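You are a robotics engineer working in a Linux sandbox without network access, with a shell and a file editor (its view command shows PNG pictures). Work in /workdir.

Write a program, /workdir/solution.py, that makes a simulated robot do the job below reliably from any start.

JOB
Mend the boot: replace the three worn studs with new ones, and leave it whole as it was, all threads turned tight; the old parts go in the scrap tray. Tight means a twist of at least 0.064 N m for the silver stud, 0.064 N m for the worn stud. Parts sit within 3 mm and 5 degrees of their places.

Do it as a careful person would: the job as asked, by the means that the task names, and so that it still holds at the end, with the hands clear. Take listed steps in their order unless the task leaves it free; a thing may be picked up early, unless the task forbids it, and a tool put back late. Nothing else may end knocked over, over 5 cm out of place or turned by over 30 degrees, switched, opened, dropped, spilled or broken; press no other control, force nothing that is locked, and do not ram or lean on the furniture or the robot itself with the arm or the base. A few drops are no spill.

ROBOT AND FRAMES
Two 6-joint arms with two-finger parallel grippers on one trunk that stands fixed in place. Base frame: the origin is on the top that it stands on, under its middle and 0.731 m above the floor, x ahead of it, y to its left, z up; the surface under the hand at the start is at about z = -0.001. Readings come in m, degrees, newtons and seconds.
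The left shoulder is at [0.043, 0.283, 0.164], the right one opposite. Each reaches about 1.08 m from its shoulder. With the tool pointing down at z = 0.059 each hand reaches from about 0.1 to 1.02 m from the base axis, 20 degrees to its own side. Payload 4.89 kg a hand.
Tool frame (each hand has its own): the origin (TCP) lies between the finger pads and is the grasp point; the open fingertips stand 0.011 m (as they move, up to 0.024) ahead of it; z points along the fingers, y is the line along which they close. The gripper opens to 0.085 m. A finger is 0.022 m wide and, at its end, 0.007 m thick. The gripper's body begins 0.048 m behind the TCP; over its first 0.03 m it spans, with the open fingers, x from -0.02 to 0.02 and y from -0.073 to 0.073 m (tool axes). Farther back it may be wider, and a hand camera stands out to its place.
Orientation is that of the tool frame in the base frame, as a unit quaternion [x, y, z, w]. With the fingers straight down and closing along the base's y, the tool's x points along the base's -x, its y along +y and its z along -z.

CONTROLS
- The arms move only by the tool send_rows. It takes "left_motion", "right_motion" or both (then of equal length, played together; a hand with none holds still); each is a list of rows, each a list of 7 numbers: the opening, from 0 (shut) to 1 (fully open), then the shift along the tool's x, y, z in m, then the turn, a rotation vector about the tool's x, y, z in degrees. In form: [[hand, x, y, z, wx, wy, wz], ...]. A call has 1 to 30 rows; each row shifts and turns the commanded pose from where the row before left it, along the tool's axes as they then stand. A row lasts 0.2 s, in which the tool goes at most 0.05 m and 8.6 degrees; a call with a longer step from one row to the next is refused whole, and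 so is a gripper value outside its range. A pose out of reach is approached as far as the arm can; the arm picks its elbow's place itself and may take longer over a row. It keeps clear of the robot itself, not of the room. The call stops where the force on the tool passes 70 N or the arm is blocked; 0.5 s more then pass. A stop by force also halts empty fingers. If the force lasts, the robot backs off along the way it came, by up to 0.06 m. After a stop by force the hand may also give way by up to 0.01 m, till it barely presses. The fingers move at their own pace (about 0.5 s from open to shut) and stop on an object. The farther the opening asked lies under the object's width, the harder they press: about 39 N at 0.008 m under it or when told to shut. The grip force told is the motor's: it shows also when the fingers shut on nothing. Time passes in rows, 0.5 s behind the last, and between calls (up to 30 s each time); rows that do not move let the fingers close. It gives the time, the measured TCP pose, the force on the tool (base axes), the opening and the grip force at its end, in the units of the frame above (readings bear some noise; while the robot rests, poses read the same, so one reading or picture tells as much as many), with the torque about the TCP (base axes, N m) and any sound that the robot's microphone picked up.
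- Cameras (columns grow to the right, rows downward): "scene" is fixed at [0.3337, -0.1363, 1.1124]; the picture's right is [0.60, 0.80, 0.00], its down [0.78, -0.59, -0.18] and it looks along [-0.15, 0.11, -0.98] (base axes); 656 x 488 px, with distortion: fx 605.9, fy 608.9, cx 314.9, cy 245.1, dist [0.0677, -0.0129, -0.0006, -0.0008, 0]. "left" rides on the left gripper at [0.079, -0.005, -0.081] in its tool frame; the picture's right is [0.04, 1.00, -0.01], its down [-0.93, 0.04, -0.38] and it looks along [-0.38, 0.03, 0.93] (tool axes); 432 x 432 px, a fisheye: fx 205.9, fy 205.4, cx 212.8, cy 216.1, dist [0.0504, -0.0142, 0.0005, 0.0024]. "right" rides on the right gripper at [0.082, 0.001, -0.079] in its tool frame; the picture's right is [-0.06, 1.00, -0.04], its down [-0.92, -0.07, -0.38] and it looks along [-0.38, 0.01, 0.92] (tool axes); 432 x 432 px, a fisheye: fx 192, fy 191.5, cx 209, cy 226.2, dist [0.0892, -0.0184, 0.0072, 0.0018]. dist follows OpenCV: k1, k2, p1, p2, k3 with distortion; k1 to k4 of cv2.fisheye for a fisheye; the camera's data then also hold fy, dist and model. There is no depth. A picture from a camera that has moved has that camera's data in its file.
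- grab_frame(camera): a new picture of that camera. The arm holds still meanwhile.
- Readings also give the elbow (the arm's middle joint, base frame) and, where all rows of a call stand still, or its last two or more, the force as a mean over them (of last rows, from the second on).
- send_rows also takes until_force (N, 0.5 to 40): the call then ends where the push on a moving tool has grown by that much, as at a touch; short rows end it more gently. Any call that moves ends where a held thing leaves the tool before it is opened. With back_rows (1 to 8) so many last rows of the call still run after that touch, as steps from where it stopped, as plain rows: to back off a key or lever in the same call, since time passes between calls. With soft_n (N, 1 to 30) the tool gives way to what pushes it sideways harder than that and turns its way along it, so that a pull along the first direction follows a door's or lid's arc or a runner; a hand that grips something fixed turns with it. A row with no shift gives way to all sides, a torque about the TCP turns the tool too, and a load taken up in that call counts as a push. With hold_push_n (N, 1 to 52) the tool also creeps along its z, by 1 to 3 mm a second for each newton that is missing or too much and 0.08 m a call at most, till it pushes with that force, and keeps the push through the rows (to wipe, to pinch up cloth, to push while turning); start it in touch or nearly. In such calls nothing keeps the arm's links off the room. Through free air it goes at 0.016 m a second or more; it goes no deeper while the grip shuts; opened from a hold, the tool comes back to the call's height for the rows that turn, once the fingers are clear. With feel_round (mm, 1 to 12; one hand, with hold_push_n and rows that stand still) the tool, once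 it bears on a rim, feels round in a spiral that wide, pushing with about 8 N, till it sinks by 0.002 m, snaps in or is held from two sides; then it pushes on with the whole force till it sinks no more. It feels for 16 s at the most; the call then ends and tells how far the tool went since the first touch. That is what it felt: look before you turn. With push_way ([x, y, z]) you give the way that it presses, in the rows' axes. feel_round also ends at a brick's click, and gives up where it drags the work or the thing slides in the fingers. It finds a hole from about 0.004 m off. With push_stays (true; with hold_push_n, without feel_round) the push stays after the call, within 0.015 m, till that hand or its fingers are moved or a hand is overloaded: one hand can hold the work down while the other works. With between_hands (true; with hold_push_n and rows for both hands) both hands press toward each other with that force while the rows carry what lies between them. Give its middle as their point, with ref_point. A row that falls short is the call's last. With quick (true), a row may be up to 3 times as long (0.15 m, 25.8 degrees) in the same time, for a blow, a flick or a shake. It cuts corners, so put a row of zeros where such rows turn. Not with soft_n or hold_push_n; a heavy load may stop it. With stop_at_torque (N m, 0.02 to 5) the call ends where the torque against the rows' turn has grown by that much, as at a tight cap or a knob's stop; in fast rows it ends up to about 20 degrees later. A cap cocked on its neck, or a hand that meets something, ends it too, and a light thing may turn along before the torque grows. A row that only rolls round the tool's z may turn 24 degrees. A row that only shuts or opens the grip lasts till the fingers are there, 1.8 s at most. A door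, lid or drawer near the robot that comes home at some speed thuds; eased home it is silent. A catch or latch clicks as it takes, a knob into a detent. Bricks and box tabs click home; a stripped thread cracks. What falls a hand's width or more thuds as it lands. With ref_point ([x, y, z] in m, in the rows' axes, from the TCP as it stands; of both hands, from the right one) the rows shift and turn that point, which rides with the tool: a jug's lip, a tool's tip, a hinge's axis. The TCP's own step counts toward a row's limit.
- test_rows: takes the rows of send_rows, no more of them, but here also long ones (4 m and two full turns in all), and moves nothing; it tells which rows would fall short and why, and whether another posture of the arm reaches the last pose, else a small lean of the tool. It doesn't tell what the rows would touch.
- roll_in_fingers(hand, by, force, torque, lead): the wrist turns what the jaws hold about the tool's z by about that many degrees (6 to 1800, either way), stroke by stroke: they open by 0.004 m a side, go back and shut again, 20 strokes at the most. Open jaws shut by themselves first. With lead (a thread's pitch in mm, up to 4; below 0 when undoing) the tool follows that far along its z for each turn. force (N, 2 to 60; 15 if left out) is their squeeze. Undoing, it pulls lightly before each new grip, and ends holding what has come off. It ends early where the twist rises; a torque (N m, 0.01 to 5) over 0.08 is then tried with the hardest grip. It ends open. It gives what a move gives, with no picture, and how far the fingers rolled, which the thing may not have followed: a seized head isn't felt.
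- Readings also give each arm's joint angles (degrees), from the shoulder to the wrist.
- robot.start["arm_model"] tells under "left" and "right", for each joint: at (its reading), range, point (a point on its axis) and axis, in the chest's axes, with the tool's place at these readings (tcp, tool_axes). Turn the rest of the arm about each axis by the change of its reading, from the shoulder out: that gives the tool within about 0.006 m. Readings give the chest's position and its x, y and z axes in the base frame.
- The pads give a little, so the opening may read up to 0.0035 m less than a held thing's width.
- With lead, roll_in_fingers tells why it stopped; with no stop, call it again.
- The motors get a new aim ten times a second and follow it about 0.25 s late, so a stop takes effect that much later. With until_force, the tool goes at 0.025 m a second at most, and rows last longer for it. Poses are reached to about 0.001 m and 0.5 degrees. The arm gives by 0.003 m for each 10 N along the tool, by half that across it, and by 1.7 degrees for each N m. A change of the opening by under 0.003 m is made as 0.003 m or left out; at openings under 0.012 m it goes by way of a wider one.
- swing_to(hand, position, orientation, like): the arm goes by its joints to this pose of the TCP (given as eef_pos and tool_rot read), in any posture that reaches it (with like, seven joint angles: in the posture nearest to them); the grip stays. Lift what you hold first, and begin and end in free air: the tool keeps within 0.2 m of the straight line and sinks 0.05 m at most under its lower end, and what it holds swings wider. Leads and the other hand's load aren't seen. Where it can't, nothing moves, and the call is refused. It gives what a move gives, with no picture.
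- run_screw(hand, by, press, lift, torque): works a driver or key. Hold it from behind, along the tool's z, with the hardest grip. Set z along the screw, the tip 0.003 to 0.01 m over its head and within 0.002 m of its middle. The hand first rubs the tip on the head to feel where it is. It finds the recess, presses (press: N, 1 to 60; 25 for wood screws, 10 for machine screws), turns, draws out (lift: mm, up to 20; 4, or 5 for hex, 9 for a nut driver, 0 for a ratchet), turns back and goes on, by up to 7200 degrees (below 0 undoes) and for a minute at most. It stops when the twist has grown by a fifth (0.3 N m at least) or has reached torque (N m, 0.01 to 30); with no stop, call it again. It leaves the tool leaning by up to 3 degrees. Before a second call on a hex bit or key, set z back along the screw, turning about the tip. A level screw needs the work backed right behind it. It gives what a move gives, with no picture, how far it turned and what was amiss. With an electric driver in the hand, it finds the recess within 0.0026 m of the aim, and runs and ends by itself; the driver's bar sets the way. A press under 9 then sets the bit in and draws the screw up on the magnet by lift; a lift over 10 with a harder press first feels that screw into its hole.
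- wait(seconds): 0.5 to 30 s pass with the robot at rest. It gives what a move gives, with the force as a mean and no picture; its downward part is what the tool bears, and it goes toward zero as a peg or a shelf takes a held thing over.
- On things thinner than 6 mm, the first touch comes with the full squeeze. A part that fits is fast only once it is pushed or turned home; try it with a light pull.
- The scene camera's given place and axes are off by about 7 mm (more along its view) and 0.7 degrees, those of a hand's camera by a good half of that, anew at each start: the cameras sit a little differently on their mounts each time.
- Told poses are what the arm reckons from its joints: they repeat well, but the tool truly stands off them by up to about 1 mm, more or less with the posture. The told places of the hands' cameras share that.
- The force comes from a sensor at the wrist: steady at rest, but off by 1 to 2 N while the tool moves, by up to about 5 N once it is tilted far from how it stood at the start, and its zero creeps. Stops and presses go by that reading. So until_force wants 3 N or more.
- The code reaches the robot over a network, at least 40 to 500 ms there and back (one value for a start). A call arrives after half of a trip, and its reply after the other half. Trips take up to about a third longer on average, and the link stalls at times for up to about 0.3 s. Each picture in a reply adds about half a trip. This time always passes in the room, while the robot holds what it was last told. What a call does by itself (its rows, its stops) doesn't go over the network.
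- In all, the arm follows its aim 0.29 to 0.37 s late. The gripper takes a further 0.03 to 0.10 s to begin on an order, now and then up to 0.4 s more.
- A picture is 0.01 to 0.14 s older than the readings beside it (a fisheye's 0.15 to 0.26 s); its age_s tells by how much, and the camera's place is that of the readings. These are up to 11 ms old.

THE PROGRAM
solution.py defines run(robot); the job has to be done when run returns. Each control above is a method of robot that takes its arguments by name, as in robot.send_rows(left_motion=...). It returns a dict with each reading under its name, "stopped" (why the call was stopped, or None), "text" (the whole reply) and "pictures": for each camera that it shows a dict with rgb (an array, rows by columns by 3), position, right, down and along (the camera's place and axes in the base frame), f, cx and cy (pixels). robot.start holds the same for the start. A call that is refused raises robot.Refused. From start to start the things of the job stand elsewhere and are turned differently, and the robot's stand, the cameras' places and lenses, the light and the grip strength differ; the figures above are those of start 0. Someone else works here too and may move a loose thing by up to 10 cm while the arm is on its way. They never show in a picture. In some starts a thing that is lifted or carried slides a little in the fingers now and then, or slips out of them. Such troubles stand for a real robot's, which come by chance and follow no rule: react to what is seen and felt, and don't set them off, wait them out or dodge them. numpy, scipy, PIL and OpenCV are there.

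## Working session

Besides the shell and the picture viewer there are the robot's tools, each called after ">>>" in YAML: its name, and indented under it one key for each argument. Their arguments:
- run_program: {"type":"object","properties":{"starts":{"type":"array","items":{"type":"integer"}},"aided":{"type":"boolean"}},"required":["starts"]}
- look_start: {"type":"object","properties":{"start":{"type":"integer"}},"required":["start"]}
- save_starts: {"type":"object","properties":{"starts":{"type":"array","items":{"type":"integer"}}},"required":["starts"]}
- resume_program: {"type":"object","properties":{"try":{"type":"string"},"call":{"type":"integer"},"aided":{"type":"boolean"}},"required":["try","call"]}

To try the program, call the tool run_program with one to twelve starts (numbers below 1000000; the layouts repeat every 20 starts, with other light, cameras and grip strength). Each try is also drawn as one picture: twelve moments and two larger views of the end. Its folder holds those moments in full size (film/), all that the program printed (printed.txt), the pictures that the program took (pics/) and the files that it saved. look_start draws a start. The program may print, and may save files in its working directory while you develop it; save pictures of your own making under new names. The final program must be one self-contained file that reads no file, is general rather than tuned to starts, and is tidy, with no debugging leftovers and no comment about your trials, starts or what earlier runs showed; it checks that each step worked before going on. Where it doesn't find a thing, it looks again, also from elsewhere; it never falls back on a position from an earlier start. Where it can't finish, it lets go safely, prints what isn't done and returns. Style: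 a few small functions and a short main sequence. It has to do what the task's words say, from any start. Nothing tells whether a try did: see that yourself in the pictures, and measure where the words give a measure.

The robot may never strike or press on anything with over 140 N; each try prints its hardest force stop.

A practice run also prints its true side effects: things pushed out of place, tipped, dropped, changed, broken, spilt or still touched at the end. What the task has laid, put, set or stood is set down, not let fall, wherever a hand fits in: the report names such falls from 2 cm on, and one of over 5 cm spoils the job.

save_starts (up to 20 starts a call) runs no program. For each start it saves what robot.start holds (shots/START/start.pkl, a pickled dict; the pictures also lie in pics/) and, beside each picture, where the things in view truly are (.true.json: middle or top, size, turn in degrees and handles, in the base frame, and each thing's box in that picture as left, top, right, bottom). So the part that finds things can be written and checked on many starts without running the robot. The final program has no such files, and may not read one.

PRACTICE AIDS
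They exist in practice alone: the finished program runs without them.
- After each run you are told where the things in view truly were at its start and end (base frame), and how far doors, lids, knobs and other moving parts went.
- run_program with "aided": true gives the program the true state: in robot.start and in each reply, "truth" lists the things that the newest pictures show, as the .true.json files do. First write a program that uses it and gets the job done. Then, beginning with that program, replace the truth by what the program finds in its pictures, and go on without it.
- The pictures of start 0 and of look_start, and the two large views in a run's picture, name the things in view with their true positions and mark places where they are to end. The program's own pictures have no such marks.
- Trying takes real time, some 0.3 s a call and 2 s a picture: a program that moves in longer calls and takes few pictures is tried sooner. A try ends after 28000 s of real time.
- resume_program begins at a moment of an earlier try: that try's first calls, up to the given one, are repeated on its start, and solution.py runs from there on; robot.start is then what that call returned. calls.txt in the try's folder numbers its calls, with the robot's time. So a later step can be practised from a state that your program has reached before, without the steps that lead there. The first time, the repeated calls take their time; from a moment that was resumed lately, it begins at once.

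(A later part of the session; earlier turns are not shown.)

```bash
cd /workdir && cat src/60_survey.py src/70_handle.py
```

```text
# ---------------------------------------------------------------- finding things

Stud = collections.namedtuple("Stud", "frame pitch worn")  # a loose stud; a pitch of 90 is one on end
UPRIGHT = [(0, turn(Z, yaw) @ DOWN) for yaw in range(0, 360, 30)]
TOUR = np.array([(0.27, 0.02, 0.42), (0.22, -0.2, 0.32), (0.14, -0.02, 0.3), (0.15, -0.25, 0.22), (0.4, -0.12, 0.3),
                 (0.4, 0.16, 0.32), (0.16, 0.2, 0.32), (0.36, -0.36, 0.26), (0.55, 0.0, 0.26), (0.55, -0.28, 0.26),
                 (0.03, -0.17, 0.26), (0.32, 0.27, 0.32), (0.03, 0.15, 0.26)])


def look(arm, bench):
    """Take a picture, and note where it shows the tray and the block, if that is news or seen from above."""
    def noted(known, size):
        found, whole = find_box(picture, bench.height, size)
        if not whole or known is None:
            return found if whole else known
        slant = picture.slant(found[:3, 3])
        if slant > 0.3 and gap(found[:3, 3], known[:3, 3]) < 0.01 * (1 + slant):
            return known
        return found @ spun(Z, 180 * (found[:3, 0] @ known[:3, 0] < 0))

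    picture = arm.look()
    bench.tray, bench.block = noted(bench.tray, TRAY_SIZE), noted(bench.block, BLOCK_SIZE)
    return picture


def try_view(arm, bench, point, distance, attitudes=UPRIGHT):
    """Look at a point from about that far above it, or from as near to that as there is room; None if there is none."""
    planner, options, camera = Planner(arm, bench, arm.width), [], arm.camera
    for farther, aside in itertools.product((0, 0.03, 0.07, 0.12, 0.17), grid(0, 0.2, 0.2).reshape(-1, 3)):
        eye = point + (distance + farther) * (Z + aside)
        if planner.obstacles.distance(np.linspace(point, eye, 20)[4:]).min() > 0.008:
            for cost, axes in attitudes:
                tool = pose(eye - axes @ camera.mount[:3, 3], axes)
                if camera.shows(camera.pixels(within(tool, point)), 25):
                    options.append((cost + 15 * farther + 4 * np.linalg.norm(aside), tool))
    return None if planner.go(options, 0.008) is None else look(arm, bench)


def view(arm, bench, point, distance, attitudes=UPRIGHT):
    picture = try_view(arm, bench, point, distance, attitudes)
    need(picture, "the camera has no clear way")
    return picture


def tour(arm, bench, stops=TOUR):
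    """Pictures of the table, from one place after another."""
    return filter(None, (try_view(arm, bench, stop - 0.15 * Z, 0.15) for stop in stops))


def survey(arm, bench):
    """Look over the table until the boot, the block and the tray have been seen."""
    seen = np.zeros(3, bool)
    for picture in tour(arm, bench):
        boot = find_boot(picture, bench.height)
        if boot is not None and (bench.boot is None or np.abs(apply(boot - bench.boot, STAND)).max() > 0.012):
            bench.boot = boot
        seen |= [boot is not None] + [find_box(picture, bench.height, size)[1] for size in (TRAY_SIZE, BLOCK_SIZE)]
        if seen.all():
            return
    raise Setback("the boot, the stud block or the tray was not found")


def spot_worn(picture, seat, reach):
    """The middle of a worn stud's hexagon near a seat, or None."""
    middle, depth = find_spot(picture, np.exp(picture.light - picture.warm), seat + MIDDLE * Z, 0.008, reach)
    return middle if depth > 0.2 and is_brown(picture, middle) else None


def sight_worn(arm, bench):
    """(picture, seat, pixel) of the worn studs, seen from all round."""
    picture = view(arm, bench, apply(bench.boot, SEAT_HEIGHT * Z), 0.26)
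    boot = find_boot(picture, bench.height)
    bench.boot = bench.boot if boot is None else boot
    worn = [i for i in range(len(SEATS)) if spot_worn(picture, bench.seat(i), 0.016) is not None]
    need(len(worn) == NEW_STUDS, "the three worn studs were not seen")
    sightings = []
    for k, yaw in enumerate(range(-210, 90, 40)):
        lean, distance = (28, 0, -28, 0)[k % 4], (0.13, 0.24, 0.13, 0.135)[k % 4]
        attitudes = [(abs(by) / 30 + 3 * less, turn(Z, yaw + by) @ DOWN @ turn(X, lean * (1 - less)))
                     for by in (-20, 0, 20) for less in (0, 0.5, 1)]
        picture = try_view(arm, bench, bench.seat(worn[k * len(worn) // 8]), distance, attitudes)
        for i in worn:
            if picture and picture.shows(bench.seat(i), 25) and picture.slant(bench.seat(i)) < 0.7:
                middle = spot_worn(picture, bench.seat(i), 0.02)
                if middle is not None:
                    sightings.append((picture, i, picture.pixels(middle)))
    need(len(sightings) >= 8, "the worn studs were not seen from enough sides")
    return sightings


def adjust(arm, bench, sightings, height_known):
    """Fit the camera's seat on the hand and the boot's exact place to the sightings."""
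    mount, boot = arm.camera.mount, bench.boot

    def misfit(v):
        arm.camera.mount = mount @ pose(v[:3], Rotation.from_rotvec(v[3:6]).as_matrix())
        bench.boot = boot @ pose(v[6:9], Rotation.from_rotvec(v[9] * Z).as_matrix())
        errors = [p.pixels(bench.seat(i) + MIDDLE * Z) - pixel for p, i, pixel in sightings]
        floating = height_known * (bench.boot[2, 3] - bench.height)
        return np.concatenate([*errors, 50 * v[:3], 30 * v[3:6], [2e4 * floating]])

    fit = optimize.least_squares(misfit, np.zeros(10), x_scale=0.001, loss="soft_l1", f_scale=0.5)
    agreed = np.percentile(np.abs(fit.fun), 90) < 1.5
    misfit(fit.x * agreed)
    print('cal', len(sightings), np.percentile(np.abs(fit.fun), [50, 90, 100]).round(2), 'height', bench.boot[2, 3])  # DEBUG
    need(agreed, "the views of the boot do not agree")
    bench.height = bench.boot[2, 3]


def calibrate(arm, bench):
    """Find the wall, and how the camera truly sits, from views of the worn studs and a touch on the table."""
    wall = find_wall(view(arm, bench, np.array([0.42, -0.1, 0.17]), 0.19, [(0, turn(Z, -90) @ DOWN)]), bench.height)
    bench.wall = bench.wall if wall is None else wall
    sightings = sight_worn(arm, bench)
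    adjust(arm, bench, sightings, False)
    height = touch_table(arm, bench, bench.boot[:3, 3] + 0.15 * X, 0)
    arm.rise()
    need(abs(height) < 0.005, "the table is not where it was seen")
    bench.height += height
    adjust(arm, bench, sightings, True)
    arm.camera.calibrated = True
    print('boot err')  # DEBUG


def knobs(picture, bench):
    """The points of the work space where a picture may show an unknown stud, the clearest first."""
    obstacles = bench.obstacles()
    found = [(-score, point) for ground in bench.grounds() if ground < picture.eye[2] - 0.1
             for score, point in find_knobs(picture, ground)
             if point[0] > -0.11 and point[1] < 0.31 and bench.ground(point) == ground
             and obstacles.distance(np.linspace(point + 0.003 * Z, picture.eye, 60)).min() > 0.003]
    return [point for _, point in sorted(found, key=first)]


def examine(arm, bench, point):
    """The loose stud near a point, seen from straight above, in doubt with the hand on other sides; or None."""
    fits, attitudes = [(0.4, None)], UPRIGHT
    for _ in range(4):
        picture = try_view(arm, bench, point, 0.13, attitudes)
        bench.forget(point)
        if picture is None:
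            break
        on_end = *find_upright(picture, point + 0.008 * Z, 0.01), 90
        score, frame, pitch = max(find_lying(picture, point, 0.014), on_end, key=first)
        point = frame[:3, 3]
        point[2], slant = bench.ground(point) + FLATS / 2, picture.slant(point)
        bench.forget(point)
        print('  examine', point, round(heading(frame[:3, 0])), pitch, round(score, 2), round(slant, 2))  # DEBUG
        if score < 0.33 or bench.obstacles().distance(point[None])[0] < 0.002:
            break
        fits.append((score - max(0, slant - 0.08) / 2, Stud(frame, pitch, is_brown(picture, point))))
        if slant < 0.08 and score > 0.5:
            break
        if slant < 0.08:
            attitudes = [(-axes[:, 0] @ turn(Z, 120) @ picture.tool[:3, 0], axes) for _, axes in UPRIGHT]
    _, stud = max(fits, key=first)
    if stud:
        point = stud.frame[:3, 3]
        (bench.scrapped if stud.worn and bench.in_tray(point) else bench.loose).append(point)
    return stud


def search(arm, bench, near):
    """Look over the table, beginning near a point, until all studs are accounted for; if need be twice, and closer."""
    stops = sorted(TOUR, key=lambda stop: gap(stop, near))
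    for refuted, most in (([bench.hole(i) for i in bench.free_holes()], 2), ([], 5)):
        for picture in tour(arm, bench, stops):
            for point in [point for point in knobs(picture, bench) if gap(point, arm.linkage.base) > 0.13
                          and all(gap(point, other) > 0.012 for other in refuted)][:most]:
                if not examine(arm, bench, point):
                    refuted.append(point)
                if bench.missing() <= 0:
                    return
    raise Setback("a stud was not found")


def view_box(arm, bench, frame, size):
    """A picture of the tray or the block from straight above; it is followed if it has been moved."""
    distance = 0.16
    for _ in range(5):
        picture = view(arm, bench, apply(frame, size[2] * Z), distance)
        found, whole = find_box(picture, bench.height, size)
        if whole and distance < 0.25 and gap(found[:3, 3], frame[:3, 3]) < 0.02:
            return picture
        frame, distance = frame if found is None else found, 0.18 if whole else 0.34
    raise Setback("the tray or the stud block was not found again")


def inspect_block(arm, bench):
    """Note the block's exact place and which of its holes are filled."""
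    picture = view_box(arm, bench, bench.block, BLOCK_SIZE)
    print('  block', [(round(float(find_spot(picture, picture.warm, bench.hole(i) + MIDDLE * Z, 0.008, 0.005)[1]), 2), round(float(find_upright(picture, bench.hole(i) + HEX_HEIGHT * Z, 0.005)[0]), 2)) for i in range(3)])  # DEBUG
    bench.filled = {i for i in range(len(BLOCK_HOLES)) if is_covered(picture, bench.hole(i))}
    for index in list(bench.filled):
        inspect_hole(arm, bench, index)


def inspect_hole(arm, bench, index):
    """The frame of the stud that stands in a hole of the block; if there is none, that is noted."""
    picture = view(arm, bench, bench.hole(index), 0.15)
    score, top = find_upright(picture, bench.hole(index) + HEX_HEIGHT * Z, 0.006)
    print('  new', top[:3, 3] - bench.hole(index), round(score, 2), round(picture.slant(top[:3, 3]), 2))  # DEBUG
    if score > 0.15 and is_covered(picture, bench.hole(index)):
        return lifted(top, -HEX_HEIGHT)
    return bench.filled.remove(index)


def inspect_tray(arm, bench):
    """Note the tray's exact place and the worn studs in it."""
    picture = view_box(arm, bench, bench.tray, TRAY_SIZE)
    bench.scrapped = find_scrap(picture, bench.tray)


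def inspect_seat(arm, bench, index):
    """Note what a seat of the boot holds; returns its exact frame, x to a corner of the stud on it."""
    for _ in range(3):
        picture = view(arm, bench, bench.seat(index), 0.15)
        score, top = find_upright(picture, bench.seat(index) + HEX_HEIGHT * Z, 0.014)
        need(score > 0.12, "a seat of the boot was not seen")
        if gap(top[:3, 3], bench.seat(index)) < 0.004:
            break
        bench.boot = pose((top[:3, 3] - bench.seat(index)) * (1 - Z)) @ bench.boot
    hole, depth = find_spot(picture, picture.light - picture.warm, top[:3, 3] - HEX_HEIGHT * Z, 0.0035, 0.001)
    print('  seat', index, round(score, 2), top[:3, 3] - bench.seat(index), round(heading(top[:3, 0]) - heading(bench.boot[:3, 0])) % 60, round(depth, 2), is_brown(picture, top[:3, 3]))  # DEBUG
    if depth > 0.5:
        bench.seats[index] = "empty"
        return pose(hole)
    if is_brown(picture, top[:3, 3]):
        bench.seats[index] = "worn"
    elif bench.seats[index] != "tight":
        bench.seats[index] = "fitted"
    return lifted(top, -HEX_HEIGHT)


def take_stock(arm, bench):
    """Look afresh where everything is."""
    survey(arm, bench)
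    if not arm.camera.calibrated:
        calibrate(arm, bench)
    for index in range(len(SEATS)):
        inspect_seat(arm, bench, index)
    inspect_tray(arm, bench)
    inspect_block(arm, bench)
    for point in list(bench.loose):
        examine(arm, bench, point)
    if bench.missing() > 0:
        search(arm, bench, bench.block[:3, 3] if bench.trouble is None else bench.trouble)


# ---------------------------------------------------------------- handling loose studs

def side_grip(stud, tilt, ahead):
    """The tool across a lying stud, leaning towards the frame's x, with the pads' lowest corner
    on the ground and that far ahead of the frame's origin."""
    axes = turn(Y, tilt) @ turn(Z, 180) @ DOWN
    corner = axes @ [np.copysign(PAD_WIDTH / 2, tilt), 0, FINGERTIP]
    return stud @ pose([ahead, 0, -FLATS / 2] - corner, axes)


def carrying_grips(stud):
    """(cost, pose, opening) of grips by which a loose stud can be carried, best by its sides."""
    grips = []
    for yaw, tilt in itertools.product(range(0, 360, 15), (-65, -55, -45, -30, -15, 0, 15, 30, 45, 55, 65)):
        across = STUD_OUTLINE @ turn(Z, yaw)[:2, 1]
        frame = stud.frame @ spun(Z, yaw) @ pose((across.max() + across.min()) / 2 * Y)
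        lean = abs(tilt - (stud.pitch == TIPPED) * 15 * np.cos(np.radians(yaw)))
        for aside in (0,) if tilt else (0, -0.006, 0.006, -0.009, 0.009):
            cost = lean / 40 + 1.5 * bool(yaw % 180) + 1e4 * aside ** 2
            ahead = np.copysign(PAD_WIDTH / 2, tilt) * max(1 - abs(tilt) / 45, -0.2) + aside
            grips.append((1 + cost, side_grip(frame, tilt, ahead), LOOSE if np.ptp(across) < 0.02 else WIDE))
    return grips


def top_grips(foot, step=60):
    """Tool poses on an upright stud, a step apart; the first takes it by two flats."""
    return [foot @ pose(GRIP_HEIGHT * Z, turn(Z, yaw) @ DOWN) for yaw in range(0, 360, step)]


def usable_holes(arm, bench):
    """The free holes of the block from which a stud can be taken again, however it is turned."""
    def can_take(foot):
        return any(planner.can_land(tool, 0.004) for tool in top_grips(foot))

    planner = Planner(arm, bench, LOOSE)
    return [i for i in bench.free_holes() if all(can_take(pose(bench.hole(i), turn(Z, yaw))) for yaw in (0, 20, 40))]


def at_hole(bench, index, hold):
    """Tool poses that have a held stud upright, with half of its thread in a hole of the block."""
    middle = bench.hole(index) + (HEX_HEIGHT + THREAD_LENGTH) / 2 * Z
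    return [pose(middle, turn(Z, yaw) @ turn(Y, -90)) @ hold for yaw in range(0, 360, 10)]


def standing_holds(arm, bench):
    """(cost, the tool in the stud's frame) of the grips that can stand a lying stud in a free hole.

    They take the hexagon at a slant and leave half of the thread free.
    """
    holds, planner, holes = [], Planner(arm, bench, LOOSE), usable_holes(arm, bench)
    for cost, tilt in ((0, 20), (0.1, 25), (0.2, 30), (0.8, 60)):
        ahead = PAD_WIDTH * np.cos(np.radians(tilt)) - (HEX_HEIGHT + THREAD_LENGTH) / 2
        hold = side_grip(pose(), tilt, ahead) @ spun(Z, 180 * (tilt > 45))
        if any(planner.can_land(tool, 0.009) and planner.exits(lifted(tool, HOVER))
               for i in holes for tool in at_hole(bench, i, hold)):
            holds.append((cost, hold))
    return [(cost, hold) for cost, hold in holds if all(row_count(hold, bad) > 0.3 for bad in bench.awkward)] or holds


def open_spots(bench, near):
    """Points of the table with nothing close by and where no grip has been tried, the nearest to a point first."""
    spots = grid(np.array([0.37, -0.06, bench.height]), 0.27, 0.03).reshape(-1, 3)
    spots = [spot for spot in spots[bench.obstacles().distance(spots + 0.05 * Z) > 0.049]
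             if gap(spot, bench.spare.linkage.base) > 0.23
             and all(gap(spot, grip[:3, 3]) > 0.04 for grip in bench.tried)]
    return sorted(spots, key=lambda spot: gap(spot, near))


def touch_table(arm, bench, near, tilt):
    """Bring the hand, leaning by that much, down on an open part of the table; returns the height of the touch."""
    tools = [(gap(spot, near) * 5, side_grip(pose(spot + FLATS / 2 * Z, turn(Z, yaw)), -tilt, 0))
             for spot in open_spots(bench, near)[:40:4] for yaw in range(0, 360, 45)]
    tool = Planner(arm, bench, WIDE).hover(tools, 0.006)
    need(tool is not None, "there is no free place on the table")
    height = arm.lower(tool, 0.008)
    need(height is not None, "the table was not felt")
    return height


def withdraw(arm):
    """Let go and lift the hand clear."""
    arm.send(arm.jaws(LOOSE if arm.width < 0.02 else WIDE))
    arm.send(arm.rest(1))
    arm.rise()


def pick_loose(arm, bench, stud, grips):
    """Pick up a loose stud by the best of some grips; returns that grip's cost and the tool in the stud's frame."""
    def rank(cost, tool, opening):
        cramped = not planners[opening].can_land(tool, 0.004)
        return cost + 0.9 * cramped + sum(0.9 for other in bench.tried if row_count(tool, other) < 0.7)

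    planners = {opening: Planner(arm, bench, opening, stud.frame[:3, 3]) for opening in (LOOSE, WIDE)}
    grips = [(cost, tool, opening) for cost, tool, opening in grips if planners[opening].can_land(tool)]
    for cost, grip, opening in sorted(grips, key=lambda option: rank(*option)):
        arm.jaws(opening)
        if planners[opening].hover([(0, grip)]) is not None:
            break
    else:
        bench.loose.reverse()  # so that another stud is tried next
        raise Setback("a stud lies where the fingers do not fit")
    bench.tried.append(grip)
    height = arm.lower(grip, 0.007)
    print('  pick', np.degrees(np.arccos(-grip[2, 2])).round(), 'yaw', round(heading(stud.frame[:3, :3].T @ grip[:3, 1]) - 90), 'cost', round(cost, 2), 'touch', height and round(height, 4))  # DEBUG
    need(height is not None and height < 0.004, "the fingers did not come down beside the stud")
    arm.send([row for step in np.arange(HOLD, opening - 0.003, 0.004)[::-1] for row in arm.jaws(step)] + arm.rest())
    print('  width', arm.width)  # DEBUG
    need(arm.holding, "the stud was missed")
    rise = (CORNERS - FLATS) / 2 * (arm.width < 0.0165 or stud.pitch > 0)  # it may roll on to a corner in the grip
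    bench.forget(stud.frame[:3, 3])
    arm.rise()
    need(arm.holding, "the stud slipped away")
    return cost, np.linalg.inv(lifted(stud.frame, rise) @ spun(Y, stud.pitch)) @ grip


def lay_out(arm, bench, hold):
    """Lay the held stud flat on the open table, so that it can be taken at a slant."""
    planner, holds, places = Planner(arm, bench, WIDE), standing_holds(arm, bench), []
    corners = apply(hold, grid(FINGERTIP * Z, PAD_WIDTH / 2, PAD_WIDTH / 2))
    hold = lifted(hold, max(0, -FLATS / 2 - corners[..., 2].min()))
    for spot in open_spots(bench, arm.tool[:3, 3]):
        for stud in (pose(spot + FLATS / 2 * Z, turn(Z, yaw)) for yaw in range(0, 360, 30)):
            costs = [cost for cost, next_hold in holds
                     if all(planner.can_land(stud @ spun(Z, slack) @ next_hold, 0.012) for slack in (-12, 12))]
            if costs and planner.can_land(stud @ hold, 0.012):
                places.append((min(costs), stud @ hold))
        if len(places) > 12:
            break
    place = planner.hover(places)
    need(place is not None, "there is no free place on the table")
    need(arm.lower(place, 0.007) is not None, "the table was not felt")
    bench.loose.append((place @ np.linalg.inv(hold))[:3, 3])
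    withdraw(arm)


def aim_at_hole(arm, tool, hold):
    """The hole below the hovering hand, and the pose near a planned one that has the held stud's thread in it."""
    thread = apply(tool @ np.linalg.inv(hold), -(HEX_HEIGHT + THREAD_LENGTH) / 2 * X)
    arm.follow([pose(0.005 * (tool[:3, 2] * (1 - Z) + Z)) @ arm.aim])  # so that the stud does not hide the hole
    picture = arm.look()
    hole, depth = find_spot(picture, picture.light, thread, 0.0028, 0.006)
    print('  hole', (hole - thread) @ turn(Z, heading(tool[:3, 2])), round(depth, 2), 'tilt', np.degrees(np.arccos(-tool[2, 2])).round(), arm.width)  # DEBUG
    need(depth > 0.2, "the hole in the block was not seen")
    slide = find_slide(picture, apply(picture.tool @ np.linalg.inv(hold), (STUD_HEIGHT - HEX_HEIGHT / 2) * X))
    return hole, pose(hole - thread - slide) @ tool


def stand_in_block(arm, bench, hold):
    """Stand the held stud in a free hole of the block, feeling for the hole by light touches."""
    tools = [(0, tool) for i in usable_holes(arm, bench) for tool in at_hole(bench, i, hold)]
    tool = Planner(arm, bench, LOOSE).hover(tools, 0.004)
    if tool is None:
        bench.awkward.append(hold)
        raise Setback("no hole of the block can be reached")
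    hole, tool = aim_at_hole(arm, tool, hold)
    for k in range(20):
        height = arm.lower(pose(0.0007 * k ** 0.5 * turn(Z, 137.5 * k) @ X) @ tool, 0.005)
        print('  hop', k, ((arm.tool - tool)[:3, 3] @ turn(Z, heading(tool[:3, 2])) * 1000).round(1))  # DEBUG
        need(height is not None, "the block was not felt")
        if height < 0.0015:
            bench.filled.add(min(bench.free_holes(), key=lambda i: gap(bench.hole(i), hole)))
            return withdraw(arm)
        arm.follow([lifted(arm.aim, 0.0045)])
    raise Setback("the stud did not find the hole in the block")


def discard(arm, bench):
    """Set the held stud down on a free part of the scrap tray's floor."""
    inspect_tray(arm, bench)
    spots = [apply(bench.tray, [x, y, TRAY_FLOOR]) for x in np.linspace(-0.04, 0.04, 5) for y in (-0.018, 0, 0.018)]
    places = [(0, pose(spot + FINGERTIP * Z, axes)) for spot in spots for _, axes in UPRIGHT]
    place = Planner(arm, bench, WIDE).hover(places)
    need(place is not None, "the tray cannot be reached")
    height = arm.lower(lifted(place, 0.009), 0.014)
    print('  set down', height)  # DEBUG
    need(height is not None, "the tray's floor was not felt")
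    bench.scrapped.append(apply(place, (FINGERTIP - HEX_HEIGHT) * Z))
    withdraw(arm)


def clear_away(arm, bench):
    """Take a loose stud: a worn one to the tray, a new one to the block or to where it can be stood up from."""
    stud = examine(arm, bench, bench.loose[-1])
    need(stud, "a stud is no longer where it lay")
    grips = carrying_grips(stud)
    if not stud.worn and not stud.pitch:
        grips += [(cost, stud.frame @ hold, LOOSE) for cost, hold in standing_holds(arm, bench)]
    cost, hold = pick_loose(arm, bench, stud, grips)
    if stud.worn:
        discard(arm, bench)
    elif cost < 1:
        stand_in_block(arm, bench, hold)
    else:
        need(stud.pitch < 90, "a stud stood on end")
        lay_out(arm, bench, hold)
```

```bash
cd /workdir && cat src/00_head.py src/10_geom.py src/20_camera.py src/30_see.py
```

```text
"""Replace the three worn studs of an upturned boot.

The right arm is stowed upright and the left arm does the work. Each worn stud is unscrewed and set
in the scrap tray. A new stud that lies on its side is first stood in the stud block, so that it can
be taken from above, screwed in and tightened. Lengths are in metres and angles in degrees.
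"""
import collections
import itertools

import cv2
import numpy as np
from scipy import ndimage, optimize
from scipy.spatial.transform import Rotation

# The shapes of the things. A stud's height is counted from the underside of its hexagon.
FLATS, CORNERS, HEX_HEIGHT, STUD_HEIGHT, TOP_RADIUS = 0.0153, 0.0177, 0.009, 0.018, 0.0042
MIDDLE = 0.0056                          # the height of a standing stud's outline
NEW_STUDS = 3
ATTEMPTS = 20
TIPPED = 21                              # how far a lying stud may tip on to its cone
THREAD_RADIUS, THREAD_LENGTH, PITCH, TURNS = 0.0025, 0.006, 0.0008, 6
STUD_OUTLINE = np.array([[x, s * y] for x, y in ((-10.5, 2.5), (-4.5, 8.85), (4.5, 8.85), (13.5, 4.2))
                         for s in (-1, 1)]) / 1000
BLOCK_SIZE, BLOCK_HOLES = (0.15, 0.05, 0.018), (-0.0475, 0.0, 0.0475)
TRAY_SIZE, TRAY_FLOOR = (0.13, 0.09, 0.022), 0.004
SOLE_HEIGHT, SEAT_HEIGHT = 0.140, 0.147
STAND = (-0.142, -0.06, 0), (0.078, 0.06, 0.013)
SEATS = np.array([[-0.098, -0.0205], [-0.098, 0.0205], [0.0284, -0.0292], [0.0284, 0.0292],
                  [0.088, -0.0258], [0.088, 0.0202]])
BARE_SOLE = np.array([[-122, 0], [-65, -15], [-65, 15], [-40, -15], [-40, 20], [-15, -15], [-10, 22], [10, 0], [30, 0],
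                      [58, -28], [58, 0], [58, 28], [116, -3]]) / 1000
SOLE = np.array([[-140, 0], [-131, -24], [-105, -35], [-25, -31], [10, -37], [50, -49], [95, -46], [125, -31],
                 [140, -3], [125, 24], [95, 41], [45, 49], [-30, 38], [-105, 37], [-131, 25]]) / 1000

FINGERTIP = 0.0237                      # ahead of the TCP while the jaws are on a stud
PAD_WIDTH = 0.022
WIDE, LOOSE = 0.030, 0.024                # openings that clear a stud lengthways and sideways
HOLD, FIRM = 0.012, 0.009                 # openings that hold a stud and that turn it
HOVER = 0.025                            # the height from which the hand sinks gently
GRIP_HEIGHT = 0.0255                     # of the TCP over an upright stud's underside
GIVE = 0.0003                            # how far the arm yields to a newton
ROLL_LIMIT = 165
RESERVE = np.array([2, 2, 12, 1.5, 2, 2])  # how far from its limits each joint stays in a pose to work from
HOME = (0.36, 0.05, 0.3)
STOWING = np.array([[0, -20, 105, 85, 90, 0], [0, -42, 105, 63, 90, 0], [0, -10, 18, 8, 90, 90],
                    [40, 0, 18, 18, 90, 90], [90, 0, 18, 18, 90, 90]], float)  # the spare arm's joint angles
X, Y, Z = np.eye(3)
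DOWN = np.diag([-1.0, 1.0, -1.0])


class Setback(Exception):
    """A step did not work out."""


def need(condition, complaint):
    if not condition:
        raise Setback(complaint)


def first(entry):
    return entry[0]


# ---------------------------------------------------------------- geometry

def turn(axis, angle):
    return cv2.Rodrigues(np.radians(angle) * axis)[0]


def pose(position=(0, 0, 0), rotation=np.eye(3)):
    frame = np.eye(4)
    frame[:3, :3], frame[:3, 3] = rotation, position
    return frame


def spun(axis, angle):
    return pose(rotation=turn(axis, angle))


def lifted(frame, height):
    return pose(height * Z) @ frame


def apply(frame, points):
    return np.asarray(points) @ frame[:3, :3].T + frame[:3, 3]


def within(frame, points):
    return (points - frame[:3, 3]) @ frame[:3, :3]


def heading(vector):
    return np.degrees(np.arctan2(vector[1], vector[0]))


def gap(a, b):
    """Level distance between two points."""
    return np.hypot(a[0] - b[0], a[1] - b[1])


def between(a, b, share):
    swing = Rotation.from_matrix(a[:3, :3].T @ b[:3, :3]).as_rotvec()
    return pose(a[:3, 3] + share * (b[:3, 3] - a[:3, 3]),
                a[:3, :3] @ Rotation.from_rotvec(share * swing).as_matrix())


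def beads(a, b, radius, count):
    """Spheres (x, y, z, radius) along a line."""
    return np.column_stack([np.linspace(a, b, count), np.full(count, radius)])


def box(frame, low, high, rounding=0.0):
    low, high = np.array(low, float), np.array(high, float)
    return np.linalg.inv(frame @ pose((low + high) / 2)), (high - low) / 2, rounding


def ball(centre, radius):
    return box(pose(centre), 0 * Z, 0 * Z, radius)


class Obstacles:
    """A set of boxes to keep away from."""

    def __init__(self, boxes):
        self.frames, self.halves, self.roundings = (np.array(part) for part in zip(*boxes))

    def distance(self, points):
        local = points @ self.frames[:, :3, :3].transpose(0, 2, 1) + self.frames[:, None, :3, 3]
        out = np.abs(local) - self.halves[:, None]
        distance = np.linalg.norm(np.maximum(out, 0), axis=2) + np.minimum(out.max(axis=2), 0)
        return (distance - self.roundings[:, None]).min(axis=0)


class Linkage:
    """Kinematics of one arm, in the elbow-up posture that it starts in."""

    def __init__(self, start, side):
        model = start["arm_model"][side]
        point, axis = np.array(model["point"]), np.array(model["axis"])
        flat = point - np.outer(point @ axis[1], axis[1])
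        self.sign = 1 if side == "right" else -1
        self.base = point[0] + start["chest position"]
        self.upper, self.fore = np.linalg.norm(flat[3] - flat[1]), np.linalg.norm(flat[4] - flat[3])
        self.offset = abs((point[5] - point[0]) @ axis[1])
        self.wrist = abs((point[6] - point[5]) @ axis[5])
        self.hand = abs((model["tcp"] - point[5]) @ axis[6])
        self.limits = np.clip(np.transpose(model["range"])[:, [0, 1, 3, 4, 5, 6]] + [[1], [-1]],
                              [-360, -360, 15, -26, 24, -360], [360, 360, 165, 166, 156, 360])

    def chain(self, q):
        """The tool's pose, the elbow, the forearm's end and the sideways axis of the arm."""
        plane = turn(Z, self.sign * q[0])
        elbow = self.base + plane @ turn(Y, q[1]) @ Z * self.upper
        end = elbow + plane @ turn(Y, q[1] + q[2]) @ Z * self.fore
        wrist = plane @ turn(Y, q[1] + q[2] - q[3])
        axes = wrist @ turn(X, self.sign * (90 - q[4])) @ DOWN @ turn(Z, self.sign * q[5])
        side = self.sign * plane @ Y
        tcp = end + side * self.offset + wrist @ X * self.wrist + axes @ Z * self.hand
        return pose(tcp, axes), elbow, end, side

    def joints(self, tool, margin=0.0):
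        """The joint angles for a pose of the tool, or None where it is out of reach."""
        centre = tool[:3, 3] - tool[:3, 2] * self.hand - self.base
        if np.hypot(*centre[:2]) < 1.2 * self.offset:
            return None
        yaw = heading(centre) - self.sign * np.degrees(np.arcsin(self.offset / np.hypot(*centre[:2])))
        plane = turn(Z, -yaw)
        pitch, lean, roll = Rotation.from_matrix(plane @ tool[:3, :3] @ DOWN).as_euler("YXZ", degrees=True)
        ahead, _, up = plane @ centre - turn(Y, pitch) @ X * self.wrist
        cosine = (ahead ** 2 + up ** 2 - self.upper ** 2 - self.fore ** 2) / (2 * self.upper * self.fore)
        if abs(cosine) > 1:
            return None
        bend = np.arccos(cosine)
        shoulder = np.degrees(np.arctan2(ahead, up)
                              - np.arctan2(self.fore * np.sin(bend), self.upper + self.fore * cosine))
        q = np.array([self.sign * yaw, shoulder, np.degrees(bend), shoulder + np.degrees(bend) - pitch,
                      90 - self.sign * lean, -self.sign * roll])
        return q if np.all((q - margin > self.limits[0]) & (q + margin < self.limits[1])) else None

    def roll(self, tool):
        """The wrist's angle in a pose, growing as a stud is screwed in; infinite out of reach."""
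        q = self.joints(tool)
        return np.inf if q is None else self.sign * q[5]

    def spheres(self, q):
        """Spheres that cover the links, which reach well beyond their joints."""
        tool, elbow, end, side = self.chain(q)
        knuckle, centre = end + side * self.offset, apply(tool, -Z * self.hand)
        return np.vstack([beads(self.base + side * self.offset, elbow + side * self.offset, 0.085, 6),
                          beads(elbow, elbow, 0.08, 1), beads(elbow, end + 0.08 * (end - elbow), 0.066, 10),
                          beads(end - side * 0.03, knuckle + side * 0.02, 0.058, 5),
                          beads(knuckle + 0.3 * (knuckle - centre), centre, 0.058, 4)])


def hand_spheres(opening, camera):
    """Spheres that cover the gripper and its camera, in the tool's frame."""
    half = opening / 2
    tips = [[x, s * (half + 0.0035), FINGERTIP - 0.0035, 0.004] for s in (-1, 1) for x in (-0.0075, 0, 0.0075)]
    fingers = [[x, s * (half + 0.007), z, 0.008] for s in (-1, 1) for x in (-0.004, 0.004) for z in (0.008, -0.005)]
    links = [[0, s * y, z, 0.02] for s in (-1, 1) for y, z in ((0.032, -0.03), (0.044, -0.05), (0.054, -0.072))]
    body = [[0, 0, z, 0.044] for z in (-0.09, -0.125, -0.16, -0.2, -0.26)]
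    plug = [[-0.052, y, z, 0.009] for y in (-0.015, 0.015) for z in (-0.092, -0.12)]
    return np.array(tips + fingers + links + body + plug + [[*apply(camera, -0.02 * Z), 0.027]])


# ---------------------------------------------------------------- seeing

class Camera:
    """A hand's fisheye camera; points are in the tool's frame."""

    def __init__(self, data, tool):
        axes = Rotation.from_matrix(np.column_stack([data["right"], data["down"], data["along"]]))
        self.lens, self.mount = data, np.linalg.inv(tool) @ pose(data["position"], axes.as_matrix())
        self.calibrated = False

    def pixels(self, points):
        x, y, z = np.moveaxis(within(self.mount, points), -1, 0)
        radius = np.hypot(x, y) + 1e-12
        angle = np.arctan2(radius, z)
        scale = angle * np.polyval([*self.lens["dist"][3::-1], 1], angle ** 2) / radius
        return np.stack([self.lens["f"] * x * scale + self.lens["cx"],
                         self.lens["fy"] * y * scale + self.lens["cy"]], -1)

    def shows(self, pixels, margin=3):
        """Whether pixels lie in the part of the picture that the hand leaves free."""
        u, v = np.moveaxis(pixels, -1, 0)
        fingers = self.pixels([0.016, 0, FINGERTIP])[1]
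        return ((np.hypot(u - self.lens["cx"], v - self.lens["cy"]) < 1.1 * self.lens["f"] - margin)
                & (np.minimum(u, v) > margin) & (u < len(self.lens["rgb"][0]) - margin) & (v < fingers - margin))


class Picture:
    """A hand camera's picture, with its colours taken against the mostly grey scene."""

    def __init__(self, rgb, camera, tool):
        self.camera, self.tool, self.eye = camera, tool, (tool @ camera.mount)[:3, 3]
        logs = np.log(np.asarray(rgb, np.float32) + 8)
        self.free = camera.shows(np.dstack(np.indices(logs.shape[:2])[::-1]))
        logs -= np.median(logs[self.free], axis=0)
        red, green, blue = cv2.split(logs)
        self.light, self.warm, self.yellow = (red + green + blue) / 3, red - blue, green - blue

    def pixels(self, points):
        return self.camera.pixels(within(self.tool, points))

    def shows(self, points, margin=3):
        return self.camera.shows(self.pixels(points), margin)

    def slant(self, point):
        """The tangent of the angle at which a point is seen, from straight above."""
        return gap(self.eye, point) / (self.eye[2] - point[2])

    def at(self, image, points):
        """An image's values at a two-dimensional array of points."""
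        return cv2.remap(image, self.pixels(points).astype(np.float32), None, cv2.INTER_LINEAR)


def grid(centre, reach, step):
    """A level square of points."""
    line = np.arange(-round(reach / step), round(reach / step) + 1) * step
    return centre + line[:, None, None] * X + line[None, :, None] * Y


def disc(radius, inner=-1.0):
    distance = np.linalg.norm(grid(0, radius, 1), axis=2)
    return (distance <= radius) & (distance > inner)


def table_map(picture, height, step=0.002):
    """Points of the work space at a height, and which of them are in the picture."""
    points = grid(np.array([0.25, 0, height]), 0.48, step)
    points = points[np.abs(points[:, 0, 0] - 0.25) < 0.32]
    return points, picture.shows(points)


def specks(image, radius):
    """How far an image rises above all straight strokes of twice that length that fit under it."""
    strokes = [(np.abs(grid(0, radius, 1) @ turn(Z, yaw) @ X) <= 0.5) & disc(radius) for yaw in range(0, 180, 15)]
    return image - np.max([cv2.morphologyEx(image, cv2.MORPH_OPEN, np.uint8(s)) for s in strokes], axis=0)


def find_knobs(picture, ground):
    """(score, point) of all that is as small as a stud and stands out from a level ground."""
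    points = grid(np.array([*picture.eye[:2], ground + FLATS / 2]), picture.eye[2] - ground, 0.002)
    light, seen = cv2.GaussianBlur(picture.at(picture.light, points), (0, 0), 0.8), picture.shows(points)
    score = seen * cv2.GaussianBlur(specks(light, 5) + specks(-light, 5) / 2, (0, 0), 1.5)
    found = (score == ndimage.maximum_filter(score, 11)) & (score > np.median(score[seen]) + 0.025)
    return list(zip(score[found], points[found]))


def find_box(picture, table, size):
    """The frame of the wooden block or of the red tray, and whether all of it was seen."""
    points, seen = table_map(picture, table + 0.6 * size[2])
    warm, yellow = (cv2.blur(picture.at(image, points), (3, 3)) for image in (picture.warm, picture.yellow))
    mask = ndimage.binary_opening(seen & (warm > 0.3) & ((yellow > 0.33 * warm) == (size == BLOCK_SIZE)), disc(2.5))
    labels, count = ndimage.label(mask)
    areas = np.bincount(labels.ravel())[1:] * 0.002 ** 2
    if not count or areas.max() < 0.15 * size[0] * size[1]:
        return None, False
    patch = labels == areas.argmax() + 1
    middle, sides, angle = cv2.minAreaRect(points[patch][:, :2].astype(np.float32))
    excess = np.sort(sides)[::-1] - size[:2]
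    frame = pose([*middle, table], turn(Z, (angle + 90 * (sides[0] < sides[1])) % 180))
    return frame, -0.008 < excess.min() and excess.max() < 0.02 and np.sum(ndimage.binary_dilation(patch) & ~seen) < 15


def centroid(points, weights, middle, radius):
    """The centre of the weight that lies within a radius of it, from a first guess."""
    for _ in range(4):
        near = np.linalg.norm(points - middle, axis=2) < radius
        middle = np.average(points[near], 0, weights[near] + 1e-9) if near.any() else middle
    return middle


def find_spot(picture, image, point, radius, reach):
    """The middle and the depth of a round patch near a point, where the image is lower than around it."""
    points = grid(point, reach + 2 * radius, radius / 10)
    patch = picture.at(image, points)
    inner = cv2.filter2D(patch, -1, disc(7) / disc(7).sum())
    outer = ndimage.percentile_filter(patch, 30, footprint=disc(15.2, 14.8))
    score = np.where(np.linalg.norm(points - point, axis=2) <= reach, outer - inner, -np.inf)
    best = np.unravel_index(score.argmax(), score.shape)
    depth = max(score[best], 1e-6)
    return centroid(points, np.clip(2 - 3 * (patch - inner[best]) / depth, 0, 1), points[best], 1.5 * radius), depth


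def find_boot(picture, table):
    """The boot's frame, from the pattern of its six seats on the plain, pale sole; or None."""
    def match(image, offsets, yaw):
        shifts = np.round(offsets @ turn(Z, -yaw)[:2, :2] / 0.002).astype(int)
        values = np.array([np.roll(image, -shift, (0, 1)) for shift in shifts])
        return (values.mean(axis=0) + values.min(axis=0)) / 2

    points, seen = table_map(picture, table + SEAT_HEIGHT + 0.002)
    light = cv2.GaussianBlur(picture.at(picture.light, points), (0, 0), 0.7)
    busy = np.tanh(np.hypot(*np.gradient(light)) / 0.03)
    knobbly = seen * cv2.filter2D(busy, -1, disc(5) / disc(5).sum())
    plain, fits = cv2.GaussianBlur((1 - busy) * (seen & (light > -0.25)), (0, 0), 1.5), []
    for yaw in np.arange(0, 360, 1.5):
        score = match(knobbly, SEATS, yaw) + match(plain, BARE_SOLE, yaw) - 1
        fits.append((score.max(), pose(points.reshape(-1, 3)[score.argmax()], turn(Z, yaw))))
    score, rough = max(fits, key=first)
    model = np.pad(SEATS, ((0, 0), (0, 1)))
    seats = np.array([centroid(points, busy ** 2, seat, 0.013) for seat in apply(rough, model)])
    axes = Rotation.align_vectors([*seats - seats.mean(axis=0), Z], [*model, Z])[0].as_matrix()
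    find_boot.last = score, pose([*np.mean(seats - model @ axes.T, axis=0)[:2], table], axes)  # DEBUG
    return pose([*np.mean(seats - model @ axes.T, axis=0)[:2], table], axes) if score > 0.35 else None


def find_wall(picture, table):
    """A frame on the wall behind the table, from the dark crease at its foot; or None."""
    strips = np.linspace(-0.1 * Y, 0.1 * Y, 42) + np.outer([0, -0.02, 0.02], X)[:, None]
    light, fits = np.where(picture.free, picture.light, np.nan), []
    for x, yaw in itertools.product(np.arange(0.55, 0.85, 0.003), range(-12, 13)):
        wall = pose([x, picture.eye[1], table], turn(Z, yaw))
        crease, *sides = picture.at(light, apply(wall, strips))
        fits.append((np.nan_to_num(np.tanh((sides - crease) / 0.1)).mean(), wall))
    score, wall = max(fits, key=first)
    return wall @ pose(-0.015 * X) if score > 0.5 else None


def fit_lines(picture, lines, places, yaws):
    """The score and the level frame, among places and yaws, in which the picture's grain best follows some lines."""
    detail = cv2.GaussianBlur(picture.light, (0, 0), 0.6) - cv2.GaussianBlur(picture.light, (0, 0), 2.6) / 2
    slope = np.dstack(np.gradient(detail)) @ [1j, 1]
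    grain = np.complex64(slope ** 2 / (np.abs(slope) ** 2 + 0.012 ** 2))[..., None].view(np.float32)
    samples = np.array([(point, point + (end - start) / 100) for start, end in lines
                        for point in np.linspace(start, end, int(gap(start, end) / 0.0011) + 2)[1:-1]])
    places, scores = places.reshape(-1, 3), []
    for yaw in yaws:
        points = samples @ turn(Z, yaw).T
        way = np.diff(picture.pixels(places.mean(axis=0) + points), axis=1)[:, 0] @ [1, 1j]
        across = picture.at(grain, places[:, None] + points[:, 0]) @ [1, 1j] * (np.abs(way) / way) ** 2
        scores.append(-across.real.mean(axis=1))
    i, j = np.unravel_index(np.argmax(scores), np.shape(scores))
    return scores[i][j], pose(places[j], turn(Z, yaws[i]))


def find_upright(picture, point, reach):
    """An upright stud near a point: a score, and its frame on top of the hexagon, x to a corner.

    Its middle is where the picture is most alike in six sectors.
    """
    profile = [(r, 0, np.interp(r, (0.0045, 0.0075), (0.008, 0))) for r in np.arange(0.002, 0.0106, 0.0007)]
    skin = np.vstack([apply(spun(Z, yaw), profile) for yaw in np.arange(0, 360, 7.5)])
    for reach, step in ((reach, 0.0005), (0.0005, 0.0001)):
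        places = grid(point, reach, step).reshape(-1, 3)
        sectors = picture.at(picture.light - picture.warm, places[:, None] + skin).reshape(len(places), 6, -1)
        likeness = sectors.mean(axis=1).var(axis=1) / (sectors.var(axis=(1, 2)) + 1e-3)
        point = places[likeness.argmax()]
    corners = [turn(Z, yaw) @ X * CORNERS / 2 for yaw in range(0, 361, 60)]
    score, frame = fit_lines(picture, zip(corners, corners[1:]), point, range(60))
    return max(score, 0.3) * likeness.max(), frame


def find_lying(picture, point, reach):
    """A stud lying near a point: a score, its level frame (in the hexagon's middle, x to the tip) and its pitch."""
    a, b, h, r = CORNERS / 4, FLATS / 2, HEX_HEIGHT / 2, THREAD_RADIUS
    foot, tip = -h - THREAD_LENGTH, STUD_HEIGHT - h
    flank = np.array([((h, a, b), (-h, a, b)), ((h, 2 * a, 0), (-h, 2 * a, 0)), ((h, 0, b), (h, a, b)),
                      ((-h, 0, b), (-h, a, b)), ((-h, a, b), (-h, 2 * a, 0)), ((-h, a, -b), (-h, 2 * a, 0)),
                      ((-h, r, 0), (foot, r, 0)), ((h, 0.0074, 0), (tip - 0.001, 0.0048, 0)),
                      ((tip, 0.003, 0.002), (tip, 0, 0.003))])
    fits, ends = [], np.outer([6.5, 8.5, -6.5, -8.5], X / 1000)[None]
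    for pitch, rarity in ((0, 0), (TIPPED, 0.03)):
        lines = np.vstack([flank, flank * (1 - 2 * Y)]) @ turn(Y, pitch).T
        _, rough = fit_lines(picture, lines, grid(point, reach, 0.0008), range(0, 360, 8))
        for flip in (0, 180):
            score, frame = fit_lines(picture, lines, grid(rough[:3, 3], 0.0045, 0.00025),
                                     heading(rough[:3, 0]) + flip + np.arange(-9, 10, 1.5))
            dark_thread = picture.at(picture.light + picture.warm, apply(frame, ends))[0] @ [2, 2, -2, -2]
            fits.append((score + 0.08 * np.tanh(dark_thread) - rarity, frame, pitch))
    return max(fits, key=first)


def find_slide(picture, top):
    """How far the top of a stud that is held upright at a slant has slid from a point, along the fingers."""
    rim = [turn(Z, yaw) @ X * TOP_RADIUS for yaw in range(0, 361, 30)]
    way = turn(Z, heading(picture.tool[:3, 2])) @ X
    score, seen = fit_lines(picture, zip(rim, rim[1:]), grid(top, 0.006, 0.0002), [0])
    slide = (seen[:3, 3] - top) @ way
    print('  slide', round(score, 2), round(slide, 4))  # DEBUG
    return way * (0.0005 + slide * (score > 0.7 and abs(slide) > 0.0022))


def is_covered(picture, hole):
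    """Whether there is something grey over a hole of the wooden block."""
    return find_spot(picture, picture.warm, hole + MIDDLE * Z, 0.008, 0.005)[1] > 0.2


def find_scrap(picture, tray):
    """The worn studs in the tray, whose hue is yellower than its red."""
    points = grid(apply(tray, (TRAY_FLOOR + HEX_HEIGHT) * Z), 0.08, 0.001)
    inside = np.all(2 * np.abs(within(tray, points)[..., :2]) < np.subtract(TRAY_SIZE[:2], 0.016), axis=2)
    warm, yellow = (cv2.GaussianBlur(picture.at(image, points), (0, 0), 3) for image in (picture.warm, picture.yellow))
    hue = yellow / np.maximum(warm, 0.3)
    hue = inside * (hue - np.median(hue[inside]))
    peaks = points[(hue == ndimage.maximum_filter(hue, 21)) & (hue > 0.24)]
    return [point for point in peaks if is_brown(picture, point)]


def is_brown(picture, point):
    """Whether a stud at a point has the colour of the worn ones."""
    return np.percentile(picture.at(picture.warm - picture.light, grid(point, 0.004, 0.001)), 10) > 0.6
```

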